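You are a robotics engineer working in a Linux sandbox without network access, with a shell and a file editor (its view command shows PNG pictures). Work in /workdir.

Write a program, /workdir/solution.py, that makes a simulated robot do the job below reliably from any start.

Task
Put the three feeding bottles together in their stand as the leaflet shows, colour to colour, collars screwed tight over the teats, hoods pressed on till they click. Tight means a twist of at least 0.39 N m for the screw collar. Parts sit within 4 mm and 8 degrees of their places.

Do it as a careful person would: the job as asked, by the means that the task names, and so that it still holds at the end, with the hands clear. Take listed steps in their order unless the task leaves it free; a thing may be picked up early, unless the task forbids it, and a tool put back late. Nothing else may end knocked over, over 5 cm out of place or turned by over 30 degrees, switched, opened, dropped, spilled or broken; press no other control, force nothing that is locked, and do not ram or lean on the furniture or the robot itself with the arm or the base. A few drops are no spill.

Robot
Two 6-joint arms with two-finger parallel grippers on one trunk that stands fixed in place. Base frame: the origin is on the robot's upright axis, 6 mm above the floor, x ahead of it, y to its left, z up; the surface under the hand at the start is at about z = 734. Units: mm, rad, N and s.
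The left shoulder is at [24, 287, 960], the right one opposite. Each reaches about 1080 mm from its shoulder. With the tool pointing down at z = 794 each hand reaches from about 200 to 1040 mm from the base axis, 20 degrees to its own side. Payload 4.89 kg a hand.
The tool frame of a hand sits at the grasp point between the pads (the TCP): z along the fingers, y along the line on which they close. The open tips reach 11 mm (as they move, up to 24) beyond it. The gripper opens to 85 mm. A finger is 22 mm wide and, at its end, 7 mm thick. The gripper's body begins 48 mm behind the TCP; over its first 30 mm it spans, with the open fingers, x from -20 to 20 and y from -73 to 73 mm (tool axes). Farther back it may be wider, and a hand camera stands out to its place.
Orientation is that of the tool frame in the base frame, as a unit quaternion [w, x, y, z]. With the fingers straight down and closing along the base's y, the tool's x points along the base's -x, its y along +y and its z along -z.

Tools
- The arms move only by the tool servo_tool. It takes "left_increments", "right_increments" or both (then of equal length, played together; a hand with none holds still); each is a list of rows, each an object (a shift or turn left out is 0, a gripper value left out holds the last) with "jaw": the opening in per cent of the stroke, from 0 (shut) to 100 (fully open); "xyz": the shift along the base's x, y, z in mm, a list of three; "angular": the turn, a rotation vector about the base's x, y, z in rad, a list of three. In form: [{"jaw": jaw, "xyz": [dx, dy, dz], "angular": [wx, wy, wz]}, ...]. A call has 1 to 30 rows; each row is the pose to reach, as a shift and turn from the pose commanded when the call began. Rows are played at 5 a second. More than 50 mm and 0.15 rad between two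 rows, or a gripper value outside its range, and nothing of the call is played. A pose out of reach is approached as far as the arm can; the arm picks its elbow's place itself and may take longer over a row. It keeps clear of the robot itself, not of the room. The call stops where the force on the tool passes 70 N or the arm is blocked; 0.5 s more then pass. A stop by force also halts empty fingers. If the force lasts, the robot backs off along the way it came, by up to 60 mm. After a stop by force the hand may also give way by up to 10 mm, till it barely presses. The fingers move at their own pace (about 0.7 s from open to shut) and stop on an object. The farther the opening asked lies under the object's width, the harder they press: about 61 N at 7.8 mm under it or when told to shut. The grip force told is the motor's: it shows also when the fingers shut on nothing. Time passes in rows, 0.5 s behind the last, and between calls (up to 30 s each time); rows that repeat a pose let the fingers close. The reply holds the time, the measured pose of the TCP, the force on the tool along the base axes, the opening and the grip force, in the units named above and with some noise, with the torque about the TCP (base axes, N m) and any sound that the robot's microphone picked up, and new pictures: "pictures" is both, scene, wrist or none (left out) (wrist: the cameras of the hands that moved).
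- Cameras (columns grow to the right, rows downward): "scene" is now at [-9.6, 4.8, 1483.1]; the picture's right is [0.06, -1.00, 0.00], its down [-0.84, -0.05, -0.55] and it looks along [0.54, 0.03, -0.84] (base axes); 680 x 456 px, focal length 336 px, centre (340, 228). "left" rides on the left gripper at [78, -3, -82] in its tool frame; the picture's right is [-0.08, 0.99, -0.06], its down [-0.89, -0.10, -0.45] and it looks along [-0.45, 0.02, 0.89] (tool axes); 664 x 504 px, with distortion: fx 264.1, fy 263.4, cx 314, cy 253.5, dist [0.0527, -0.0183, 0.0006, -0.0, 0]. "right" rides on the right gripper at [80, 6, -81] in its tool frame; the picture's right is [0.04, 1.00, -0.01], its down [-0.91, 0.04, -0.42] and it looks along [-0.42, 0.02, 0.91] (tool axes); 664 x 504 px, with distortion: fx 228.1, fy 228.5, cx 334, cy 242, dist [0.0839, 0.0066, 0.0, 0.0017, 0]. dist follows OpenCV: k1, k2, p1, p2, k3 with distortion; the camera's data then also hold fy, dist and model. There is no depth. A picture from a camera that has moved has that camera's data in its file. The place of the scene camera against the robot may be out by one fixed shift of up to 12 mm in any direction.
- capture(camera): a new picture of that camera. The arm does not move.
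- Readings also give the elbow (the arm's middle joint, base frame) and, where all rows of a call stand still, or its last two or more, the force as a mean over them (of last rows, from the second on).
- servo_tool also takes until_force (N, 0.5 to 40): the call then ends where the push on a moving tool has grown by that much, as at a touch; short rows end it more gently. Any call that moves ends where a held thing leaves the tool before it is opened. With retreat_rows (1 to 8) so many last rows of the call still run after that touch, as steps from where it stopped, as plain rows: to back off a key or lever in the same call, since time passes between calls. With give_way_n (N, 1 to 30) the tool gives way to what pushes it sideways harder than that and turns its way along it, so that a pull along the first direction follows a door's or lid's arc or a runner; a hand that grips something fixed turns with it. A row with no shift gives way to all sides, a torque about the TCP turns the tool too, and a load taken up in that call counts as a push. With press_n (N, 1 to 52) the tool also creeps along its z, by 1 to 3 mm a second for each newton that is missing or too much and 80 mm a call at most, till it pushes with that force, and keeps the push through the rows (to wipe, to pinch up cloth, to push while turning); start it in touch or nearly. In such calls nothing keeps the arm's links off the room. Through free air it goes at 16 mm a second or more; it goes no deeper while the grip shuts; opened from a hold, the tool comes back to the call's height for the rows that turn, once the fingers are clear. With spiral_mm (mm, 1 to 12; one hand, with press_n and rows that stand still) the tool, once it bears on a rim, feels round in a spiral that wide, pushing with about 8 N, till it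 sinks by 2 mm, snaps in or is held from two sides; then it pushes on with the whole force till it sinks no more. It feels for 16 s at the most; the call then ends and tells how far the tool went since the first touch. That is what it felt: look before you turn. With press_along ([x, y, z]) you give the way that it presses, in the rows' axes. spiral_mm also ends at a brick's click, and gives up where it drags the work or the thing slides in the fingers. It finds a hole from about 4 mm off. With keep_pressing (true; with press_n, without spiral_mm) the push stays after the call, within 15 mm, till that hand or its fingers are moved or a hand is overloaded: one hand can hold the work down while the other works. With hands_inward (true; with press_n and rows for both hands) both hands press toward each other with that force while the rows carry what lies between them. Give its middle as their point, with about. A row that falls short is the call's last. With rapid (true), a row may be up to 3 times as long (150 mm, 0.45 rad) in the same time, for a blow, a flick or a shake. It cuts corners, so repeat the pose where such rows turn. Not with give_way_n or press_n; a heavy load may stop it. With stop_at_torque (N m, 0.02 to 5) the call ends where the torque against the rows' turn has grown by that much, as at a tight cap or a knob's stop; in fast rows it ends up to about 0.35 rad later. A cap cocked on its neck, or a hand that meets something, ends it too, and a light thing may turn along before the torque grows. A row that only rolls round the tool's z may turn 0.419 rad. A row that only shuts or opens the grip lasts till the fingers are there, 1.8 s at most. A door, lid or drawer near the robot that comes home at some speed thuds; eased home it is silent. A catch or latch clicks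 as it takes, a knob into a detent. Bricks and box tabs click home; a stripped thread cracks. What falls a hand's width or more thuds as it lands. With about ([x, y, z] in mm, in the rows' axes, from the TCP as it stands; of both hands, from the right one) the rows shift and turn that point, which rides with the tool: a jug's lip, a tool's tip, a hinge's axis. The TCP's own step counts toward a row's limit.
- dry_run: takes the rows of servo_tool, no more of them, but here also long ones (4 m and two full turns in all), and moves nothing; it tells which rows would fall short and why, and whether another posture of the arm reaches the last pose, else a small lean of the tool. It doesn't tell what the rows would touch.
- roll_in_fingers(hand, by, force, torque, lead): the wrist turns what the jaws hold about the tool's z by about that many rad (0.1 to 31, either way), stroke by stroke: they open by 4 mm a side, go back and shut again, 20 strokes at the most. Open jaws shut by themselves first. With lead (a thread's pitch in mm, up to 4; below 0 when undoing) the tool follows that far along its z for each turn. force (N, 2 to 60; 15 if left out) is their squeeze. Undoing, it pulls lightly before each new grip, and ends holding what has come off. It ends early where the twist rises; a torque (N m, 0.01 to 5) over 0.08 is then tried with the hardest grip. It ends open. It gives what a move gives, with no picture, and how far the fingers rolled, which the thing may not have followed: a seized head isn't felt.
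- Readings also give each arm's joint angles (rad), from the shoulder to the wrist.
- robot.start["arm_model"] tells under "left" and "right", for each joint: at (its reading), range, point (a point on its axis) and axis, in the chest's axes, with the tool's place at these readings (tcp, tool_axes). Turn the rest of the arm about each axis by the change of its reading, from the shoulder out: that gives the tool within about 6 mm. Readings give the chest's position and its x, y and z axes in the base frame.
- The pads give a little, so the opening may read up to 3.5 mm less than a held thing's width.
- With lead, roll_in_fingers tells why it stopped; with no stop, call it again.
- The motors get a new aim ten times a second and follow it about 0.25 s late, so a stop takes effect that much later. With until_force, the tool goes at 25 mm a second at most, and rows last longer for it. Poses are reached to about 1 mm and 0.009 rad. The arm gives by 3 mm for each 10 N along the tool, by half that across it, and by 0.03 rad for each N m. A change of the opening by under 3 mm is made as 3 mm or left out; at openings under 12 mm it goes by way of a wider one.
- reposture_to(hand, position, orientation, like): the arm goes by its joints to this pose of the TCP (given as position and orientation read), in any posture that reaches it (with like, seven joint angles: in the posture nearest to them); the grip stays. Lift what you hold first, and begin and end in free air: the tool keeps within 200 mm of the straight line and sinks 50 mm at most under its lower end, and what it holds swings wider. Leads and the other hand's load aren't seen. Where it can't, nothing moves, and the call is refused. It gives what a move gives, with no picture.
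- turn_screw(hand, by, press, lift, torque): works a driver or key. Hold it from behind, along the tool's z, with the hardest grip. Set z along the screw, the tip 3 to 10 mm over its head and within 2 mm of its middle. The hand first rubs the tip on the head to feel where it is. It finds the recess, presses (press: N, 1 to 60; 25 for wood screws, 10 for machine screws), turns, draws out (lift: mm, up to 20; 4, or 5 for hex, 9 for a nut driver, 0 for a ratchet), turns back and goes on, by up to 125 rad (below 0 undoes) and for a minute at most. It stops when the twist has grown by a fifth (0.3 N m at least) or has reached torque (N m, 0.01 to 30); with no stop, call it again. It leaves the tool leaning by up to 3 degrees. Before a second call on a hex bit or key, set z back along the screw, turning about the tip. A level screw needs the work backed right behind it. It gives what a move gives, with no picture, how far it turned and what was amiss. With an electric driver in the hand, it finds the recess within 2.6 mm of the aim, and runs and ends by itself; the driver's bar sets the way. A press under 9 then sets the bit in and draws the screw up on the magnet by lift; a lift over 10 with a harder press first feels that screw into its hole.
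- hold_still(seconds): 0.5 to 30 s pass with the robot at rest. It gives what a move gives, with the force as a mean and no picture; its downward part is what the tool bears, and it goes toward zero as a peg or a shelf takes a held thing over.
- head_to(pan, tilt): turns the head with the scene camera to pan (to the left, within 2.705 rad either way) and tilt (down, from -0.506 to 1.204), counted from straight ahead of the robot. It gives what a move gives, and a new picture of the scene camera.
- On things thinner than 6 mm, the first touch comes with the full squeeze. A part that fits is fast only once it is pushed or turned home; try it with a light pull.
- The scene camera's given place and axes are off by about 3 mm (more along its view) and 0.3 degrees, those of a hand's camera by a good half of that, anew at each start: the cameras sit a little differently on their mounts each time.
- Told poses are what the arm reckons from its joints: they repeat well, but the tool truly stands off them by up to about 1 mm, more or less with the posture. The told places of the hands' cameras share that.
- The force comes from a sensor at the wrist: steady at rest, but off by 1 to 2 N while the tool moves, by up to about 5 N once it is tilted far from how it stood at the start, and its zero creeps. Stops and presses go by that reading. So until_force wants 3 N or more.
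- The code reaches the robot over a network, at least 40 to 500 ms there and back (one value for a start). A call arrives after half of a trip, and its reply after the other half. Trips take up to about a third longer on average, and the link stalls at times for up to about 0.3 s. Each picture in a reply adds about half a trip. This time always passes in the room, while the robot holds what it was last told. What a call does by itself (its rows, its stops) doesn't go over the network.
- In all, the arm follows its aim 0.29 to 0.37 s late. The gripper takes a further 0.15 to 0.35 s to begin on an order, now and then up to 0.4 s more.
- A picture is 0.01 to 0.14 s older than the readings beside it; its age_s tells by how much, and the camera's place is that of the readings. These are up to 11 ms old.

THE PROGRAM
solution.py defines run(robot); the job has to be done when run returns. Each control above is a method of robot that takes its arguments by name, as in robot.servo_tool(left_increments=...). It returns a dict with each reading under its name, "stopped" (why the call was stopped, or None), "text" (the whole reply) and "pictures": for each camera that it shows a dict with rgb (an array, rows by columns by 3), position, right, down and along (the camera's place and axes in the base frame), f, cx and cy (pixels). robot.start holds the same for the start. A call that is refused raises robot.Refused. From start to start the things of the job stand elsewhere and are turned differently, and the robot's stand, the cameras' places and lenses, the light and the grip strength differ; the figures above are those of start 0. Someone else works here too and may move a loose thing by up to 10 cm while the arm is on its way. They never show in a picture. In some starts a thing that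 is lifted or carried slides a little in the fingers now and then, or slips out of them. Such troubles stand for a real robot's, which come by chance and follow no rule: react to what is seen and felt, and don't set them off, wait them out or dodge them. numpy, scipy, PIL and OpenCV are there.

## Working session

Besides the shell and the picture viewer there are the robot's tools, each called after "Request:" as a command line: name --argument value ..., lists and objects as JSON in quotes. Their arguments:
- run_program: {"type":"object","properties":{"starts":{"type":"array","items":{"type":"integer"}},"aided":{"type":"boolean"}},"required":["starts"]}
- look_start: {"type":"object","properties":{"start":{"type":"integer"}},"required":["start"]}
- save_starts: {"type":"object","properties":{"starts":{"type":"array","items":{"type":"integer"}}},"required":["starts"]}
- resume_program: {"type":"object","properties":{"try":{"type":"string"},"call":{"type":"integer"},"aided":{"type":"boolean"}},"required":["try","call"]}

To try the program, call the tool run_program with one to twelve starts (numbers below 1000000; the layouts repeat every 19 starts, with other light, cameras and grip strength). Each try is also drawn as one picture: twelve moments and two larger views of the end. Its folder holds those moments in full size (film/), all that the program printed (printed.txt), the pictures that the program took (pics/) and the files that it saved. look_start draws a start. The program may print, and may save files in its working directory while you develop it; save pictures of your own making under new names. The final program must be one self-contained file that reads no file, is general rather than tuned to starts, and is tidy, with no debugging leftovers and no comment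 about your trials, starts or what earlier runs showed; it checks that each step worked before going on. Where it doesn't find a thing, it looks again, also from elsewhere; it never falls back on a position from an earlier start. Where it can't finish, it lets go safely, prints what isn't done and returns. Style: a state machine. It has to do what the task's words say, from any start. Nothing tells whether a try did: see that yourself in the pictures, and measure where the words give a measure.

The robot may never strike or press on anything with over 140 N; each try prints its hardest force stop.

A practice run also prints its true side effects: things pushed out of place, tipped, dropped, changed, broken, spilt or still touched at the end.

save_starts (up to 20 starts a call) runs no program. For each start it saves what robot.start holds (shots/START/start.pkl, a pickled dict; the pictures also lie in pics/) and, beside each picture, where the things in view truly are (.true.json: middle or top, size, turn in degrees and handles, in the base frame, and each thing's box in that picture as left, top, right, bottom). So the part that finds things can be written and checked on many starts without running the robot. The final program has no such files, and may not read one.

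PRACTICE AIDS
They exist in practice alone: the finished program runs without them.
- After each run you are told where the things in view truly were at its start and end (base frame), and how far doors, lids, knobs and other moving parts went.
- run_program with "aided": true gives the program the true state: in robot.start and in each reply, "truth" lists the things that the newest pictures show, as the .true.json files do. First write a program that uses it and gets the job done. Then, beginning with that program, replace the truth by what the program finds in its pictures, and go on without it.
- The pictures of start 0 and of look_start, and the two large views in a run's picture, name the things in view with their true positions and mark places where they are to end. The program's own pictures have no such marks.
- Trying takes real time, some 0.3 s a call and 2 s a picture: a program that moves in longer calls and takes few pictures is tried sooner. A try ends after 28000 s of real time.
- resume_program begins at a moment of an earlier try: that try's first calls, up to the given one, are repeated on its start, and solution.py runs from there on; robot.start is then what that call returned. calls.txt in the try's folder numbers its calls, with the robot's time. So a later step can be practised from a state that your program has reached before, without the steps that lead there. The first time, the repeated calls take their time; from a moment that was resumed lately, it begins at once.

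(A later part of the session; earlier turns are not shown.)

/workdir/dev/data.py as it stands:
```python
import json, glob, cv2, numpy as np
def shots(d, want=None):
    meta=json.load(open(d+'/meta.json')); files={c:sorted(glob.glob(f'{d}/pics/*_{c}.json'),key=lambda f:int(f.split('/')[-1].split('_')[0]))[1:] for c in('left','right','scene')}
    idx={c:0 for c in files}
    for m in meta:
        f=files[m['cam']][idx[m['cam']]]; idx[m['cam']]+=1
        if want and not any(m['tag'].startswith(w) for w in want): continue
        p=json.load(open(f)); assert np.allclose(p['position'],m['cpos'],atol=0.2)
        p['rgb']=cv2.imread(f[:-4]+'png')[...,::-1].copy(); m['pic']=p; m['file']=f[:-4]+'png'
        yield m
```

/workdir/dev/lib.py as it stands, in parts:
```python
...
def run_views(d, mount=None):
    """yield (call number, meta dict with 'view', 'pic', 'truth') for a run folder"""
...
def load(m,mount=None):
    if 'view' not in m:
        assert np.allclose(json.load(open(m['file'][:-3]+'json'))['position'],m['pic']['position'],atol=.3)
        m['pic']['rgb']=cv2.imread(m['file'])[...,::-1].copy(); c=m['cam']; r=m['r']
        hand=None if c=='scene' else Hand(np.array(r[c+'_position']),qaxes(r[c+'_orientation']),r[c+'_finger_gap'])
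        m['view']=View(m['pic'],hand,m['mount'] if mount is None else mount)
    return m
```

```bash
cd /workdir && awk '($1>=92 && $1<=100) || ($1>=186 && $1<=195)' runs/017_start10/log.txt | grep '    \. ' | cut -c1-260; cat > /tmp/a.py <<'E'
import sys; sys.path.insert(0,'/workdir/dev')
from lib import *
st,rec=pickle.load(open('/workdir/runs/017_start10/rec.pkl','rb'))
for n in (93,95,97,98,99,188,191,193):
    r=rec[n-1][2]; print(n,r.get('right_joint angles'),r['right_elbow'],r['left_elbow'],r['left_position'],[l for l in r['text'].split('\n') if 'reach' in l])
print(st['arm_model']['right']['point'], st['arm_model']['right']['range'])
V=run_views('/workdir/runs/017_start10')
cv2.imwrite('/tmp/a.png',np.hstack([cv2.imread(V[n]['file']) for n in (192,196)]))
E
python3 /tmp/a.py
```

```text
92 t245    . r 1 jaw  [ 386.5 -367.6 1024.7] F [ 0.8 -0.1 -0.2] Tz 0.0 g 67.2 0.0 j7 -0.258
93 t250    . r 19   [313.6 347.7 887.6] F [ 0.3  0.6 -0.4] Tz -0.01 g 67.2 0.0 j7 0.038
94 t251    . r 1  {'pictures': 'wrist'} [313.7 348.2 887.7] F [ 0.1  0.1 -0.6] Tz 0.0 g 67.2 0.1 j7 0.038
95 t253    . r 3   [297.2 319.4 887.6] F [ 0.6  0.8 -0.9] Tz -0.01 g 67.2 0.0 j7 0.04 right hand out of reach, approached as far as the arm can: row 3 (row 3: the arm would meet the other arm; sho
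96 t254    . r 1  {'pictures': 'wrist'} [297.2 319.4 887.4] F [ 0.5  0.7 -0.3] Tz 0.0 g 67.2 0.0 j7 0.04
97 t256    . r 3   [296.6 318.4 887.7] F [ 0.4  0.4 -0.3] Tz 0.0 g 67.2 0.1 j7 0.04 right hand out of reach, approached as far as the arm can: row 2 (row 2: the arm would meet the other arm; sho
98 t257    . r 12  {'until_force': 6.0} [296.7 318.4 887.5] F [ 0.4  0.6 -0.4] Tz 0.01 g 67.2 0.1 j7 0.04 right hand out of reach, approached as far as the arm can: row 1 (row 1: the arm would meet the other arm; sho
99 t259    . r 12  {'until_force': 6.0} [296.8 318.4 887.6] F [ 0.3  0.2 -0.5] Tz -0.01 g 67.2 0.1 j7 0.04 right hand out of reach, approached as far as the arm can: row 1 (row 1: the arm would meet the other arm; sho
100 t264    . r 23   [ 419.7 -560.1 1054.7] F [ 0.9  0.3 -0.9] Tz -0.02 g 67.2 0.1 j7 -0.728
186 t512    . r 1  {'pictures': 'wrist'} [293.  284.6 888.1] F [ 0.7  0.4 -0.7] Tz 0.02 g 67.2 0.1 j7 -1.023
187 t514    . r 3   [284.5 297.1 868.4] F [ 0.4 -0.2 -0.6] Tz 0.01 g 67.2 0.2 j7 -1.005 right hand out of reach, approached as far as the arm can: row 3 (row 3: the arm would meet the other arm; sho
188 t516    . r 8  {'until_force': 6.0} [283.6 297.3 833.9] F [ 0.5 -0.2 -0.5] Tz 0.01 g 67.2 0.1 j7 -1.004
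189 t519    . r 1 jaw  [283.6 297.3 833.9] F [ 0.4 -0.3 -0.9] Tz 0.02 g 39.2 34.1 j7 -1.004
190 t520    . r 2   [283.6 297.1 859.2] F [-0.1 -0.7 -2.2] Tz -0.01 g 39.2 33.7 j7 -1.004
191 t522    . r 17   [283.7 297.3 875.4] F [ 0.4 -0.5 -1.6] Tz -0.01 g 39.2 33.9 j7 -1.004 right hand out of reach, approached as far as the arm can: row 1 (row 1: the arm would meet the other arm; sho
192 t523    . r 1  {'pictures': 'wrist'} [283.7 297.3 875.4] F [ 0.  -0.6 -1.6] Tz -0.01 g 39.2 33.8 j7 -1.004
193 t524    . r 17   [283.7 297.3 875.4] F [ 0.3 -0.4 -1.8] Tz -0.01 g 39.2 33.9 j7 -1.004 right hand out of reach, approached as far as the arm can: row 1 (row 1: the arm would meet the other arm; sho
194 t526    . r 1  {'pictures': 'wrist'} [283.7 297.2 875.3] F [ 0.1 -0.8 -1.2] Tz -0.01 g 39.2 33.6 j7 -1.004
195 t527    . r 17   [283.7 297.3 875.4] F [ 0.3 -0.3 -1.3] Tz -0.02 g 39.2 33.8 j7 -1.004 right hand out of reach, approached as far as the arm can: row 1 (row 1: the arm would meet the other arm; sho
93 [1.086, 0.855, 0.0, 0.997, 1.852, 1.573, 0.038] [202.9, -132.9, 1239.0] [-28.1, 333.0, 1366.9] [419.6, 560.0, 1054.5] []
95 [1.087, 0.771, 0.0, 1.152, 1.925, 1.573, 0.04] [192.0, -154.0, 1264.9] [-28.1, 333.0, 1366.9] [419.7, 559.9, 1054.5] ['right hand out of reach, approached as far as the arm can: row 3 (row 3: the arm would meet the other arm; short by 39.0 mm and 0.0 rad)']
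97 [1.087, 0.77, 0.0, 1.154, 1.925, 1.573, 0.04] [191.0, -154.9, 1265.1] [-28.1, 333.0, 1366.9] [419.7, 559.8, 1054.6] ['right hand out of reach, approached as far as the arm can: row 2 (row 2: the arm would meet the other arm; short by 12.0 mm and 0.0 rad)']
98 [1.087, 0.77, 0.0, 1.154, 1.925, 1.573, 0.04] [191.0, -154.9, 1265.1] [-28.1, 333.0, 1366.9] [419.7, 559.8, 1054.6] ['right hand out of reach, approached as far as the arm can: row 1 (row 1: the arm would meet the other arm; short by 5.0 mm and 0.0 rad)']
99 [1.087, 0.77, 0.0, 1.154, 1.925, 1.573, 0.04] [191.0, -154.9, 1265.1] [-28.1, 333.0, 1366.9] [419.7, 559.8, 1054.6] ['right hand out of reach, approached as far as the arm can: row 1 (row 1: the arm would meet the other arm; short by 5.0 mm and 0.0 rad)']
188 [1.089, 0.771, 0.0, 1.304, 2.073, 1.571, -1.004] [191.1, -154.1, 1265.0] [-28.1, 332.8, 1367.0] [419.8, 560.0, 1055.3] []
191 [1.089, 0.724, 0.0, 1.267, 1.991, 1.571, -1.004] [184.1, -167.0, 1277.7] [-28.1, 332.8, 1367.0] [419.7, 559.9, 1055.3] ['right hand out of reach, approached as far as the arm can: row 1 (row 1: the arm would meet the other arm; short by 32.0 mm and 0.0 rad)']
193 [1.089, 0.724, 0.0, 1.267, 1.991, 1.571, -1.004] [184.1, -167.0, 1277.7] [-28.1, 332.8, 1367.0] [419.8, 560.0, 1055.3] ['right hand out of reach, approached as far as the arm can: row 1 (row 1: the arm would meet the other arm; short by 32.0 mm and 0.0 rad)']
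[[60.0, -420.0, 0.0], [75.5, -282.9, 0.0], [75.5, -282.9, 0.0], [163.5, -424.7, 412.2], [550.2, -468.4, 365.8], [564.5, -342.2, 365.8], [663.8, -353.4, 265.7]] [[-2.96706, 2.96706], [-1.65806, 1.95477], [0.0, 0.0], [0.03491, 2.86234], [-1.15192, 4.76475], [-2.96706, 2.96706], [-3.05433, 3.05433]]
```

View /tmp/a.png

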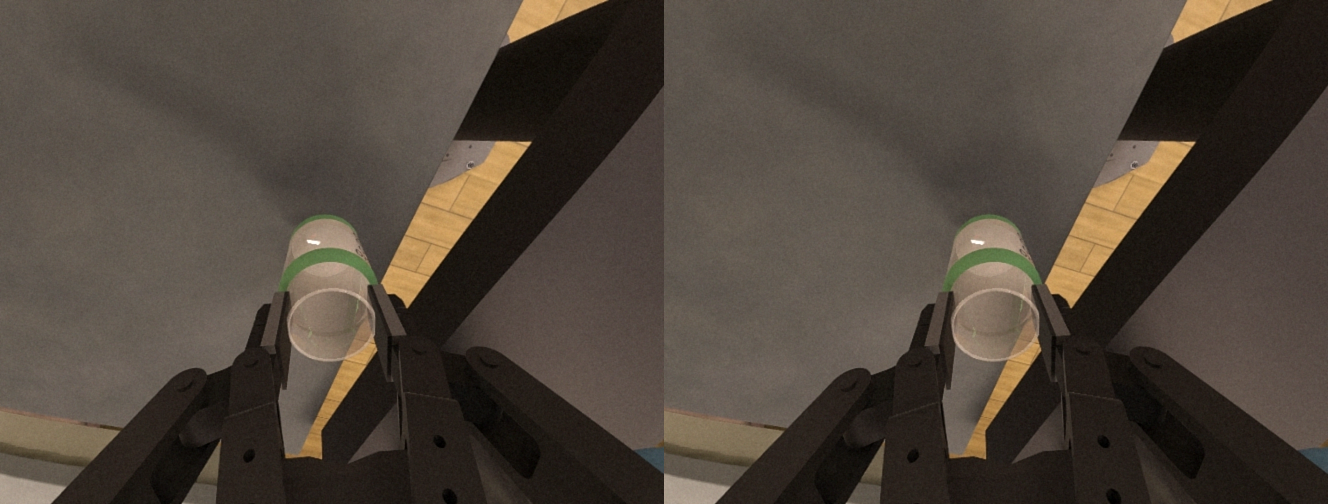

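```bash
cd /workdir && ls && wc -l src/* && cat dev/build.sh
```

```text
dev
keep
pics
runs
shots
solution.py
src
start0
   91 src/00_head.py
  108 src/10_hand.py
  195 src/20_view.py
  122 src/25_stand.py
   38 src/27_leaflet.py
   70 src/30_shape.py
  198 src/35_part.py
  127 src/40_arm.py
  117 src/45_grasp.py
  177 src/50_bench.py
  502 src/60_job.py
 1745 total
#!/bin/bash
# build.sh [dev|inject|final]
cd /workdir; python3 - <<'P'
import glob
open('dev/sol.py','w').write('\n\n\n'.join(open(f).read().strip('\n') for f in sorted(glob.glob('src/*.py')))+'\n')
P
case "$1" in
 dev) cat dev/sol.py dev/footer.py > solution.py;;
 inject) cat dev/sol.py dev/footer.py dev/inject.py > solution.py;;
 final) cp dev/sol.py solution.py;;
esac
python3 -m py_compile dev/sol.py; awk 'length>120{print "LONG",FILENAME,FNR}' src/*.py
```

```bash
cd /workdir && cat src/00_head* src/10_hand* src/40_arm*
```

```text
"""Assemble three feeding bottles in their stand with two arms.

The job runs as a state machine (class Job). In the leaflet's order it sets the bottles
into their wells, lays the teats on, screws the collars down, tightens each one while the
other hand holds the bottle, and presses the hoods on. Units: mm, rad, N and N m.
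"""
from collections import Counter
from dataclasses import dataclass, field, replace
from enum import Enum, auto
from itertools import product, takewhile

import cv2
import numpy as np
from scipy.spatial.transform import Rotation

UP = np.array([0.0, 0.0, 1.0])
TABLE_GUESS = 740.0
FULL_GAP = 85.0

# Hues in degrees, once the grey of the room is balanced out.
HUES = {"pink": -8.0, "blue": -152.0, "green": 118.0, "amber": 34.0}
COLOURS = ("pink", "blue", "green")

# The stand at scale 1, in its own frame. The scale of the set is measured.
STAND_HALF = np.array([140.0, 46.0])
STAND_HEIGHT = 28.0
WELL_X = {"pink": -90.0, "blue": 0.0, "green": 90.0}
WELL_Y, WELL_RADIUS = 5.0, 28.3
DOT_Y, DOT_RADIUS = -35.5, 7.0

# The tilts, in degrees, at which each kind of part can come to rest.
RESTING_TILTS = {"bottle": (0, 90, 180), "teat": (0, 52, 113), "collar": (0, 90, 180), "hood": (0, 90, 180)}

# At scale 1, the heights on which a part can come to rest: the table, the stand and a bottle's neck.
RESTING_HEIGHTS = (0.0, STAND_HEIGHT, 101.0)

# The leaflet's steps, and at scale 1 how high over the table each one leaves a part's foot.
STEPS = ("bottle", "teat", "collar", "tighten", "hood", "click")
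FOOT_HEIGHT = {"bottle": 6.0, "teat": 95.3, "collar": 96.5, "tighten": 89.7, "hood": 108.5, "click": 107.0}
PART_OF = {"tighten": "collar", "click": "hood"}

# How far a part that rests flat, or leans on something, may stray from a guess: a shift and a turn.
RESTING, LEANING = (5, 5, 0, 0, 0, 0.2), (5, 5, 5, 0.2, 0.2, 0.2)

PITCH_RANGE = np.radians([-62.0, 40.0])

# Ways to hold a bottle from the side: the hand's pitch in degrees, and at scale 1 its height over the table.
HOLDS = ((-74, 53), (-68, 53), (-62, 53), (56, 54), (62, 58), (62, 64), (66, 64))
THREAD_PITCH, MOST_TURN = 3.0, 28.0
TIGHT, TIGHT_ENOUGH = 0.6, 0.5


class Setback(Exception):
    """A step did not go as planned."""


def unit(v):
    return v / np.maximum(np.linalg.norm(v, axis=-1, keepdims=True), 1e-9)


def heading(angle):
    """The level unit vector, or vectors, at this angle from the x axis."""
    return np.stack([np.cos(angle), np.sin(angle), np.zeros_like(angle)], axis=-1)


def wrap(angle):
    return (angle + np.pi) % (2 * np.pi) - np.pi


def at_height(point, z):
    return np.array([point[0], point[1], z])


def level_distance(a, b):
    return float(np.hypot(a[0] - b[0], a[1] - b[1]))


def on_table(point):
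    """Whether a point lies in the area ahead of the robot where things are looked for."""
    return 180 < point[0] < 1050 and abs(point[1]) < 780


def box_distance(beyond):
    """The signed distance from a box, given how far a point lies beyond each pair of its faces."""
    return np.linalg.norm(np.maximum(beyond, 0), axis=-1) + np.minimum(beyond.max(axis=-1), 0)


def first(items):
    return items[0]


# ---------------------------------------------------------------- the robot's geometry

def finger_reach(gap):
    """How far the fingertips stand beyond the TCP at this opening."""
    return np.sqrt(57.15 ** 2 - (gap / 2 - 5) ** 2) - 32.3


@dataclass(eq=False)
class Hand:
    """A pose of a gripper: the TCP, the tool's axes as rows, and the opening."""
    position: np.ndarray
    axes: np.ndarray
    gap: float

    @classmethod
    def at(cls, position, yaw, pitch=0.0, gap=FULL_GAP):
        """Fingers down, closing on the level, the camera facing along yaw. pitch swings the tips that way."""
        ahead, c, s = heading(yaw), np.cos(pitch), np.sin(pitch)
        axes = [-c * ahead - s * UP, heading(yaw + np.pi / 2), s * ahead - c * UP]
        return cls(np.array(position, float), np.array(axes), gap)

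    @property
    def yaw(self):
        return float(np.arctan2(-self.axes[1, 0], self.axes[1, 1]))

    @property
    def pitch(self):
        return float(np.arctan2(-self.axes[0, 2], -self.axes[2, 2]))

    def shifted(self, shift):
        return replace(self, position=self.position + shift)

    def turned(self, angle):
        return Hand.at(self.position, self.yaw + angle, self.pitch, self.gap)

    def to_local(self, points):
        return (points - self.position) @ self.axes.T

    def to_base(self, local):
        return self.position + local @ self.axes

    def spheres(self):
        """Spheres, as rows of centre and radius, that wrap the fingers, the body and the boxes on it."""
        half, tip = self.gap / 2, finger_reach(self.gap)
        finger = [(x * side, half + y, tip - back, radius) for side in (1, -1)
                  for x, y, back, radius in ((6, 3, 5, 5.5), (5, 6, 20, 8), (8, 7, 45, 10), (5, 23, 50, 10))]
        one_half = np.array(finger + [(0, half + 10, tip - 33, 13), (0, half / 2 + 37, tip / 2 - 64, 14),
                                      (0, 57, -80, 14), (0, 22, -72, 22), (-43, 6, -93, 17), (-43, 6, -109, 17)])
        middle = [(0, 0, -66, 21), (0, 0, -112, 40), (0, 0, -148, 42), (0, 0, -190, 42), (84, 0, -98, 20)]
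        local = np.vstack([one_half, one_half * [1, -1, 1, 1], middle])
        return np.column_stack([self.to_base(local[:, :3]), local[:, 3]])


class Linkage:
    """The geometry of one arm, with its elbow up and its wrist as it starts."""
    UPPER_ARM, FOREARM, OFFSET, WRIST, TOOL = 425.0, 392.0, 134.0, 100.0, 242.0
    SPAN = (135.0, 811.0)
    ROLL = 2.95

    def __init__(self, base):
        self.base = base
        self.inwards = -np.sign(base[1])

    def azimuth(self, hand):
        """The direction in which the arm extends. It is also the yaw in the middle of the wrist's range."""
        x, y, _ = hand.position - self.TOOL * hand.axes[2] - self.base
        return float(np.arctan2(y, x) - self.inwards * np.arcsin(self.OFFSET / max(np.hypot(x, y), self.OFFSET)))

    def unwound_yaw(self, hand):
        return self.azimuth(hand) + wrap(hand.yaw - self.azimuth(hand))

    def wrist(self, hand):
        """The wrist's place in the arm's plane, that plane's normal, and the wrist's middle axis."""
        aside = heading(self.azimuth(hand) + np.pi / 2)
        back = unit(np.cross(aside, hand.axes[2]))
        aside *= self.inwards
        return hand.position - self.TOOL * hand.axes[2] + self.WRIST * back - self.OFFSET * aside, aside, back

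    def slack(self, hand):
        """Roughly how many mm a pose lies within the arm's reach; negative beyond it."""
        wrist, aside, back = self.wrist(hand)
        span = np.linalg.norm(wrist - self.base)
        ahead = (wrist - self.base) @ heading(self.azimuth(hand))
        roll = np.arccos(np.clip(hand.axes[0] @ back, -1, 1))
        bend = np.arccos(min(abs(hand.axes[2] @ aside), 1.0))
        return float(min(self.SPAN[1] - span, span - self.SPAN[0], ahead - 90,
                         300 * (self.ROLL - roll), 300 * (bend - 0.3)))

    def spheres(self, hand):
        """Spheres that wrap the forearm, the wrist and the hand."""
        wrist, aside, back = self.wrist(hand)
        span, along = np.linalg.norm(wrist - self.base), unit(wrist - self.base)
        foot = (self.UPPER_ARM ** 2 - self.FOREARM ** 2 + span ** 2) / (2 * span)
        rise = np.sqrt(max(self.UPPER_ARM ** 2 - foot ** 2, 0.0))
        elbow = self.base + foot * along + rise * unit(UP - along[2] * along)
        bend = wrist + self.OFFSET * aside
        centres = np.vstack([np.linspace(elbow, wrist + 10 * aside, 9), wrist + np.outer([35, 85], aside),
                             bend + np.outer([20, -20, -60, -100], back),
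                             hand.position - (self.TOOL + 22) * hand.axes[2]])
        radii = [62.0] * 8 + [74.0, 70.0] + [54.0] * 6
        return np.vstack([np.column_stack([centres, radii]), hand.spheres()])


def gap_between(spheres, others):
    apart = np.linalg.norm(spheres[:, None, :3] - others[None, :, :3], axis=-1)
    return float((apart - spheres[:, None, 3] - others[None, :, 3]).min())


# ---------------------------------------------------------------- moving an arm

class Arm:
    """One arm: its moves, its grip, its camera and the part that it carries.

    Rows count from the commanded pose, which differs from the measured one under load, so it is kept as aim.
    """

    def __init__(self, robot, side, readings):
        self.robot, self.side, self.readings = robot, side, readings
        self.linkage = Linkage(np.add(readings["arm_model"][side]["point"][0], readings["chest position"]))
        self.mount_error = np.zeros(6)
        self.aim = self.hand
        self.load = None
        self.heard_snap = self.leant = False

    def reading(self, name):
        return np.array(self.readings[f"{self.side}_{name}"], float)

    @property
    def hand(self):
        axes = Rotation.from_quat(np.roll(self.reading("orientation"), -1)).as_matrix().T
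        return Hand(self.reading("position"), axes, float(np.clip(self.reading("finger_gap"), 0, FULL_GAP)))

    @property
    def twist(self):
        """The torque on the tool about the upright."""
        return float(self.reading("torque")[2])

    def servo(self, rows, **options):
        """Play rows. Returns whether the call ended early. A move may do so only at a touch or twist asked for."""
        reply = self.robot.servo_tool(**{f"{self.side}_increments": rows}, **options)
        self.readings.update(reply)
        self.keep_aim(rows[-1], reply["stopped"] or "press_n" in options or "out of reach" in reply["text"])
        self.leant = "leant on" in reply["text"]
        sounds = [line for line in reply["text"].splitlines() if "heard" in line]
        self.heard_snap |= any("snap" in line or "click" in line for line in sounds)
        if self.load is not None and not self.grips(self.load):
            self.load = None
            raise Setback("a part slipped out of the fingers")
        stopped = reply["stopped"] or ""
        asked = options.keys() & {"until_force", "stop_at_torque", "press_n"} and "left the tool" not in stopped
        if stopped and not asked and "jaw" not in rows[0]:
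            raise Setback(f"the {self.side} arm {stopped}")
        return bool(stopped)

    def keep_aim(self, row, cut_short):
        """Move the aim on by a call's last row. Where that isn't known to hold, the measured pose stands in."""
        turn = Rotation.from_rotvec(row.get("angular", np.zeros(3))).as_matrix()
        self.aim = Hand(self.aim.position + row.get("xyz", 0.0), self.aim.axes @ turn.T, self.hand.gap)
        free = "jaw" not in row and np.linalg.norm(self.reading("contact_force")) < 5
        if cut_short or free and np.linalg.norm(self.aim.position - self.hand.position) > 1.8:
            self.aim = self.hand

    def rows_to(self, poses):
        return [{"xyz": (pose.position - self.aim.position).tolist(),
                 "angular": Rotation.from_matrix(pose.axes.T @ self.aim.axes).as_rotvec().tolist()} for pose in poses]

    def follow(self, poses, **options):
        """Go through the poses, in as few calls as their number and their turn allow."""
        while poses:
            rows = list(takewhile(lambda row: np.linalg.norm(row["angular"]) < 2.9, self.rows_to(poses[:30])))
            if self.servo(rows, **options):
                return True
            poses = poses[len(rows):]
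            if poses:
                poses = self.line(self.hand, poses[0]) + poses[1:]
        return False

    def line(self, start, goal, step=42.0):
        """Poses that lead straight to the goal, turning the way that the wrist's range allows."""
        begin, end = (np.array([*pose.position, self.linkage.unwound_yaw(pose), pose.pitch]) for pose in (start, goal))
        count = max(np.linalg.norm((end - begin)[:3]) / step, np.linalg.norm((end - begin)[3:]) / 0.135, 1)
        return [Hand.at(pose[:3], *pose[3:], goal.gap) for pose in np.linspace(begin, end, int(np.ceil(count)) + 1)[1:]]

    def move(self, goal, step=42.0, **options):
        return self.follow(self.line(self.hand, goal, step), **options)

    def feel_to(self, goal, step=5.0):
        """Go slowly to the goal or to the first touch. Returns how much of the way is left."""
        self.move(goal, step, until_force=4.0 if step < 3 else 6.0)
        return float(np.linalg.norm(goal.position - self.hand.position))

    def press(self, force, rows, **options):
        self.servo([{"xyz": [0.0, 0.0, 0.0]}] * rows, press_n=force, press_along=[0.0, 0.0, -1.0], **options)

    def ease(self):
        """Take the push off whatever the tool bears on."""
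        push = self.reading("contact_force")[2]
        if push > 5:
            self.servo([{"xyz": [0.0, 0.0, 0.3 * push]}])

    def grip(self, gap):
        rows = [{"jaw": float(np.clip(100 * gap / FULL_GAP, 0, 100))}]
        if all(self.servo(rows) for _ in range(3)):
            raise Setback(f"the {self.side} fingers keep being stopped")

    def grips(self, part):
        return self.reading("gripper_force") > 1.5 and self.hand.gap > 0.6 * part.radius

    def open_to(self, gap):
        self.load = None
        if abs(self.hand.gap - gap) > 2.5:
            self.grip(gap)

    def look(self):
        self.servo([{"xyz": [0.0, 0.0, 0.0]}], pictures="wrist")
        return View(self.readings["pictures"][self.side], self.hand, self.mount_error)

    def within_reach(self, hand):
        """The pose, shifted on its level towards the middle of the arm's range as far as need be."""
        out = (hand.position - self.linkage.base) * [1, 1, 0]
        way = 550 * unit(out) - out
        shifted = (hand.shifted(share * way) for share in np.linspace(0, 1, 40))
        return next((pose for pose in shifted if self.linkage.slack(pose) >= 0), hand)

    def take_up(self, part):
        """Note a part as gripped. Pads that hold it by its sides have centred it between them."""
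        self.load = load = in_hand(part, self.hand)
        if not crosswise(load):
            self.load = replace(load, foot=load.foot * [1, 0, 1], axis=unit(load.axis * [1, 0, 1]))

    def spheres(self, hand):
        load = [] if self.load is None else [carried(self.load, hand).spheres()]
        return np.vstack([self.linkage.spheres(hand), *load])
```

```bash
cd /workdir && cat src/45_grasp* src/50_bench*
```

```text
# ---------------------------------------------------------------- grasps

def in_hand(part, hand):
    """The part in the tool's frame."""
    return replace(part, foot=hand.to_local(part.foot), axis=hand.axes @ part.axis)


def carried(load, hand):
    """A part given in the tool's frame, in the base frame."""
    return replace(load, foot=hand.to_base(load.foot), axis=load.axis @ hand.axes)


def fit_in_hand(load, view, start, reaches):
    """How a load has slid and turned between the pads, and the share of its outline that then fits."""
    hand = view.hand
    squash = min(hand.gap / (29.2 * load.scale), 1.0) if load.kind == "teat" else 1.0
    model = PartModel(carried(load, hand), hand.axes, hand.to_base(12 * UP), squash)
    guess = model.posed(np.array([start[0], 0, start[1], 0, start[2], 0]))
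    part, share = PartModel(guess, hand.axes, model.pivot, squash).fit([view], [4, 1, 4, 0, 0.08, 0], reaches)
    return share, in_hand(part, hand)


def seen_in_hand(load, view):
    """The load as it now sits in the fingers, or None if the picture does not tell."""
    fits = []
    for slide, turn in product((0, -4, 4, -8, 8), (0, -0.17, 0.17)):
        share, seen = fit_in_hand(load, view, (slide, slide, turn), (8, 5, 3, 2, 2))
        fits.append((share + 0.05 * (slide == turn == 0), seen))
        if share > 0.85:
            break
    share, seen = max(fits, key=first)
    return seen if share > 0.5 else None


def has_slid(load, view):
    share, seen = fit_in_hand(load, view, np.zeros(3), (6, 3, 2))
    return share < 0.35 or abs(seen.foot[0] - load.foot[0]) > 1.5 or abs(seen.foot[2] - load.foot[2]) > 3


def crosswise(load):
    return abs(load.axis[1]) > 0.5


def lengthwise(load):
    """Whether a load hangs along the fingers with its top towards the hand, as it must to be seated."""
    return load.axis[2] < -np.cos(0.3)


def upright_pitch(load):
    """The pitch of the hand at which its load is upright."""
    return float(np.arctan2(-load.axis[0], -load.axis[2]))


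def delivering(load, foot, yaw, pitch=None):
    """The pose of the hand that brings its load's foot to a place, opened as for letting go."""
    hand = Hand.at(foot, yaw, upright_pitch(load) if pitch is None else pitch, open_gap(load))
    return hand.shifted(foot - carried(load, hand).foot)


def open_gap(part):
    return 2 * part.radius + 13


def end_grasp(part, yaw, pitch=0.0):
    """The grasp along a part's axis: a bottle by its neck, a teat just over its flange."""
    height = {"bottle": 78 * part.scale + 22, "teat": 10 * part.scale + 23, "collar": 23.0, "hood": 28.0}[part.kind]
    return Hand.at(part.foot + height * part.axis, yaw, pitch, open_gap(part))


def turning_grasp(collar, yaw):
    """The grasp for screwing a collar down to this place, high enough to clear the holding hand."""
    return end_grasp(collar, yaw).shifted(3 * UP)


def slanting_grasp(part, yaw, pitch):
    """A grasp of a part that has tipped over, with the fingertips just clear of what it lies on."""
    hand = Hand.at(part.foot, yaw, pitch, open_gap(part))
    height = {"bottle": 45 - 18 * part.axis @ hand.axes[2], "teat": 13.0, "collar": 9.0, "hood": 17.0}[part.kind]
    centre = part.foot + height * part.scale * part.axis
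    tips = centre[2] - finger_reach(1.3 * part.radius) * np.cos(pitch) - 11 * abs(np.sin(pitch))
    back = max(6.0, (part.extent(-1) + 2.0 - tips) / np.cos(pitch))
    return replace(hand, position=centre - back * hand.axes[2])


def pinches(part, yaws):
    """Grips from straight above, deep or with the very tips, that only serve to get a part into the open."""
    for yaw, depth in product(yaws, (8.0, -2.0)):
        along = abs(part.axis @ heading(yaw + np.pi / 2))
        width = 2 * part.radius * np.sqrt(max(1 - along ** 2, 0.0)) + part.height * along
        if width + 8 < FULL_GAP:
            yield Hand.at(part.middle + (finger_reach(width) - depth) * UP, yaw, gap=width + 8)


def setting_down_pitch(load):
    """The pitch at which to set a load down: upright if that can be, else on its side."""
    upright = 0.0 if crosswise(load) else upright_pitch(load)
    if abs(upright - np.clip(upright, *PITCH_RANGE)) > 0.4:
        upright -= np.sign(upright) * np.pi / 2
    return float(np.clip(upright, *PITCH_RANGE))


def grasps(part):
    """Ways to take a part, each with a cost for how far it is from setting the part upright with ease."""
    yaws = np.arange(0, 2 * np.pi, np.pi / 12)
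    if part.tilt < 0.1:
        return [(end_grasp(part, yaw), 0.0) for yaw in yaws]
    lean = np.arctan2(part.axis[1], part.axis[0])
    ways = [(hand, 50.0) for hand in pinches(part, lean + yaws) if part.extent(1) < hand.position[2] + 35]
    if part.tilt < 0.6:
        return ways + [(end_grasp(part, lean, -part.tilt), 0.0), (end_grasp(part, lean + np.pi, part.tilt), 0.0)]
    for yaw, pitch in product(yaws if part.tilt > 3.0 else (lean, lean + np.pi), np.linspace(*PITCH_RANGE, 15)):
        hand = slanting_grasp(part, yaw, pitch)
        load = in_hand(part, hand)
        final = setting_down_pitch(load)
        left = abs(upright_pitch(load) - final)
        ways.append((hand, 25 * left + 6 * (pitch + 0.2) ** 2 + 6 * (final + 0.2) ** 2))
    return ways
# ---------------------------------------------------------------- what is known, and plans

class Bench:
    """What is known of the things on the table, and which steps are done."""

    def __init__(self):
        self.stand = None
        self.leaflet = None
        self.loose = []
        self.area = None
        self.failed_poses = []
        self.progress = dict.fromkeys(COLOURS, 0)

    @property
    def table(self):
        return TABLE_GUESS if self.stand is None else self.stand.foot[2]

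    def place(self, step, colour):
        """The part of a step, where that step leaves it."""
        kind = PART_OF.get(step, step)
        return Part(kind, "amber" if kind == "teat" else colour, self.stand.scale,
                    self.stand.well(colour, FOOT_HEIGHT[step]))

    def fitted(self, colours=COLOURS):
        return [self.place(step, colour) for colour in colours for step in STEPS[:self.progress[colour]]]

    def filled(self):
        return [colour for colour in COLOURS if self.progress[colour]]

    def pending(self):
        return [(step, colour) for index, step in enumerate(STEPS) for colour in COLOURS
                if index >= self.progress[colour]]

    def wanted(self):
        return [self.place(step, colour) for step, colour in self.pending() if step in SHAPES]

    def things(self, but=None):
        """All obstacles, but for a part and whatever shares its place."""
        parts = [part for part in self.loose + self.fitted()
                 if but is None or level_distance(part.middle, but.middle) > 20]
        return parts + [thing for thing in (self.stand, self.leaflet) if thing is not None]

    def clearance(self, spheres, things):
        """The least room between spheres and things. All but the fingers must clear the table, too."""
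        centres, radii = spheres[:, :3], spheres[:, 3]
        over_table = np.where(radii > 15, centres[:, 2] - self.table, np.inf)
        return float((np.min([over_table] + [thing.distance(centres) for thing in things], axis=0) - radii).min())

    def failures(self, hand):
        """How often a hand has been stopped, or has shut on nothing, at about this pose."""
        return sum(np.linalg.norm(hand.position - pose.position) < 9 and abs(hand.axes[1] @ pose.axes[1]) > 0.9
                   for pose in self.failed_poses)

    def merit(self, arm, hand, things):
        """How good a pose is for its room and its reach."""
        slack = min(arm.linkage.slack(hand), arm.linkage.slack(hand.shifted(45 * UP)))
        if slack < 0:
            return -np.inf
        room = self.clearance(arm.linkage.spheres(hand), things)
        twist = abs(wrap(hand.yaw - arm.linkage.azimuth(hand)))
        return min(room, 20.0) + 3 * min(room - 3, 0.0) + min(slack, 50.0) / 5 - 2 * twist - 60 * self.failures(hand)

    def route(self, arm, goal, other):
        """Poses from where the hand is to the goal, or to the nearest roomy place over it.

        The hand turns only while it is about upright, or its camera could meet the forearm.
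        """
        things, others = self.things(), other.spheres(other.hand)
        floor = max([part.extent(1) for part in self.loose], default=self.table) + 15
        line, heights = [arm.hand], []
        tilted = [hand for hand in (arm.hand, goal) if abs(hand.pitch) > 0.6 and abs(arm.hand.yaw - goal.yaw) > 0.3]
        for hand in [Hand.at(hand.position, hand.yaw) for hand in tilted] + [goal]:
            line += arm.line(line[-1], replace(hand, gap=max(goal.gap, arm.hand.gap)))
        for hand in line:
            while hand.position[2] < self.table + 430:
                spheres = arm.spheres(arm.within_reach(hand))
                if min(self.clearance(spheres, things), gap_between(spheres, others)) > 20 \
                        and (spheres[:, 2] - spheres[:, 3]).min() > floor:
                    break
                hand = hand.shifted(8 * UP)
            heights.append(hand.position[2])
        heights[1:-1] = np.max([heights[:-2], heights[1:-1], heights[2:]], axis=0)
        heights = np.minimum(np.maximum.accumulate(heights), np.maximum.accumulate(heights[::-1])[::-1])
        poses = [arm.hand]
        for hand, z in zip(line, heights):
            poses += arm.line(poses[-1], arm.within_reach(replace(hand, position=at_height(hand.position, z))), 48.0)
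        return poses[1:]

    def best_delivery(self, arm, load, place):
        """The merit and the pose with which an arm best brings its load to a place."""
        things = self.things(but=place)
        poses = [delivering(load, place.foot, yaw) for yaw in self.stand.yaw + np.arange(0, 2 * np.pi, np.pi / 8)]
        return max(((self.merit(arm, pose, things), pose) for pose in poses), key=first)

    def best_grasp(self, arm, part):
        things = self.things(but=part)
        return max(((self.merit(arm, hand, things) - cost, hand) for hand, cost in grasps(part)), key=first)

    def carry_merit(self, arm, part, place):
        """How well an arm can take a part and bring it to its place; much less if it has to hand it on."""
        delivery, _ = self.best_delivery(arm, in_hand(place, end_grasp(place, 0.0)), place)
        return self.best_grasp(arm, part)[0] + max(delivery, -40.0) * (1.0 if part.tilt < 0.6 else 0.05)

    def free_spot(self, arm, takers, off_stand):
        """The pose in which to set a load down on the table, so far off the stand and in a taker's reach."""
        things, pitch = self.things(), setting_down_pitch(arm.load)
        spots = level_grid(self.stand.foot, (400, 600), 25.0).reshape(-1, 3)
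        spots = spots[self.stand.distance(spots) > off_stand]
        inside = np.array([cv2.pointPolygonTest(self.area, (x, y), True) for x, y, _ in spots.tolist()])
        room = np.min([thing.distance(spots + 10 * UP) for thing in things]
                      + [np.linalg.norm((spots - pose.position)[:, :2], axis=1) for pose in self.failed_poses], axis=0)
        worth = (np.minimum(room, 85) + np.minimum(inside, 60) / 2
                 - np.linalg.norm(spots - arm.hand.position, axis=1) / 15) / 3
        ways = []
        for index in np.argsort(-worth):
            spot = spots[index]
            if inside[index] < 0 or room[index] < 45 or not any(reaches(taker, spot) for taker in takers):
                continue
            for yaw in np.arange(0, 2 * np.pi, np.pi / 6):
                hand = delivering(arm.load, spot, yaw, pitch)
                part = carried(arm.load, hand)
                hand = hand.shifted(part.resting(spot, part.axis).foot - part.foot)
                if np.isfinite(merit := self.merit(arm, hand, things)):
                    ways.append((merit + worth[index], hand))
            if len(ways) > 300:
                break
        if not ways:
            raise Setback("there is no room to set a part down")
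        return max(ways, key=first)[1]

    def screwing_plans(self, arms, colour, things):
        """Ways for one hand to hold a bottle from the side while the other turns its collar, the best first."""
        collar, plans = self.place("tighten", colour), []
        for holder, turner in (arms, arms[::-1]):
            middle = turner.linkage.azimuth(turning_grasp(collar, 0.0))
            turns = [turning_grasp(collar, yaw) for yaw in middle + np.arange(-2.8, 2.81, 0.2)]
            if turner.linkage.slack(turns[len(turns) // 2].shifted(70 * UP)) < 0:
                continue
            turning = [turner.linkage.spheres(hand) for hand in turns]
            free = np.array([self.clearance(spheres, things) for spheres in turning])
            for yaw, (pitch, height) in product(self.stand.yaw + np.arange(0, 2 * np.pi, np.pi / 18), HOLDS):
                hold = Hand.at(self.stand.well(colour, height), yaw, np.radians(pitch), open_gap(collar))
                hold = hold.shifted(-10 * hold.axes[2])
                slack = min(holder.linkage.slack(hold), holder.linkage.slack(hold.shifted(140 * UP)))
                if slack < 0:
                    continue
                holding = holder.linkage.spheres(hold)
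                room = self.clearance(holding[holding[:, 3] > 9], things)
                if room < 3:
                    continue
                between = np.minimum([gap_between(holding, spheres) for spheres in turning], free)
                for steps in (8, 6, 4):
                    least = np.lib.stride_tricks.sliding_window_view(between, steps + 1).min(axis=1)
                    if least.max() > 3:
                        merit = min(room, 20.0) + 2 * min(least.max(), 12.0) + min(slack, 60.0) / 6 + 2 * steps
                        plan = ScrewingPlan(holder, hold, turner, turns[least.argmax() + steps].yaw, 0.2 * steps)
                        plans.append((merit - 30 * self.failures(hold), plan))
        return [plan for _, plan in sorted(plans, key=first, reverse=True)]


@dataclass
class ScrewingPlan:
    """Who holds the bottle and how, who turns, and from which yaw and how far each stroke goes."""
    holder: Arm
    hold: Hand
    turner: Arm
    yaw: float
    stroke: float


def reaches(arm, spot):
    """Whether an arm can work from above at a spot with some ease."""
    low = Hand.at(spot + 20 * UP, 0.0)
    low = low.turned(arm.linkage.azimuth(low))
    return min(arm.linkage.slack(low), arm.linkage.slack(low.shifted(190 * UP))) > 30
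```

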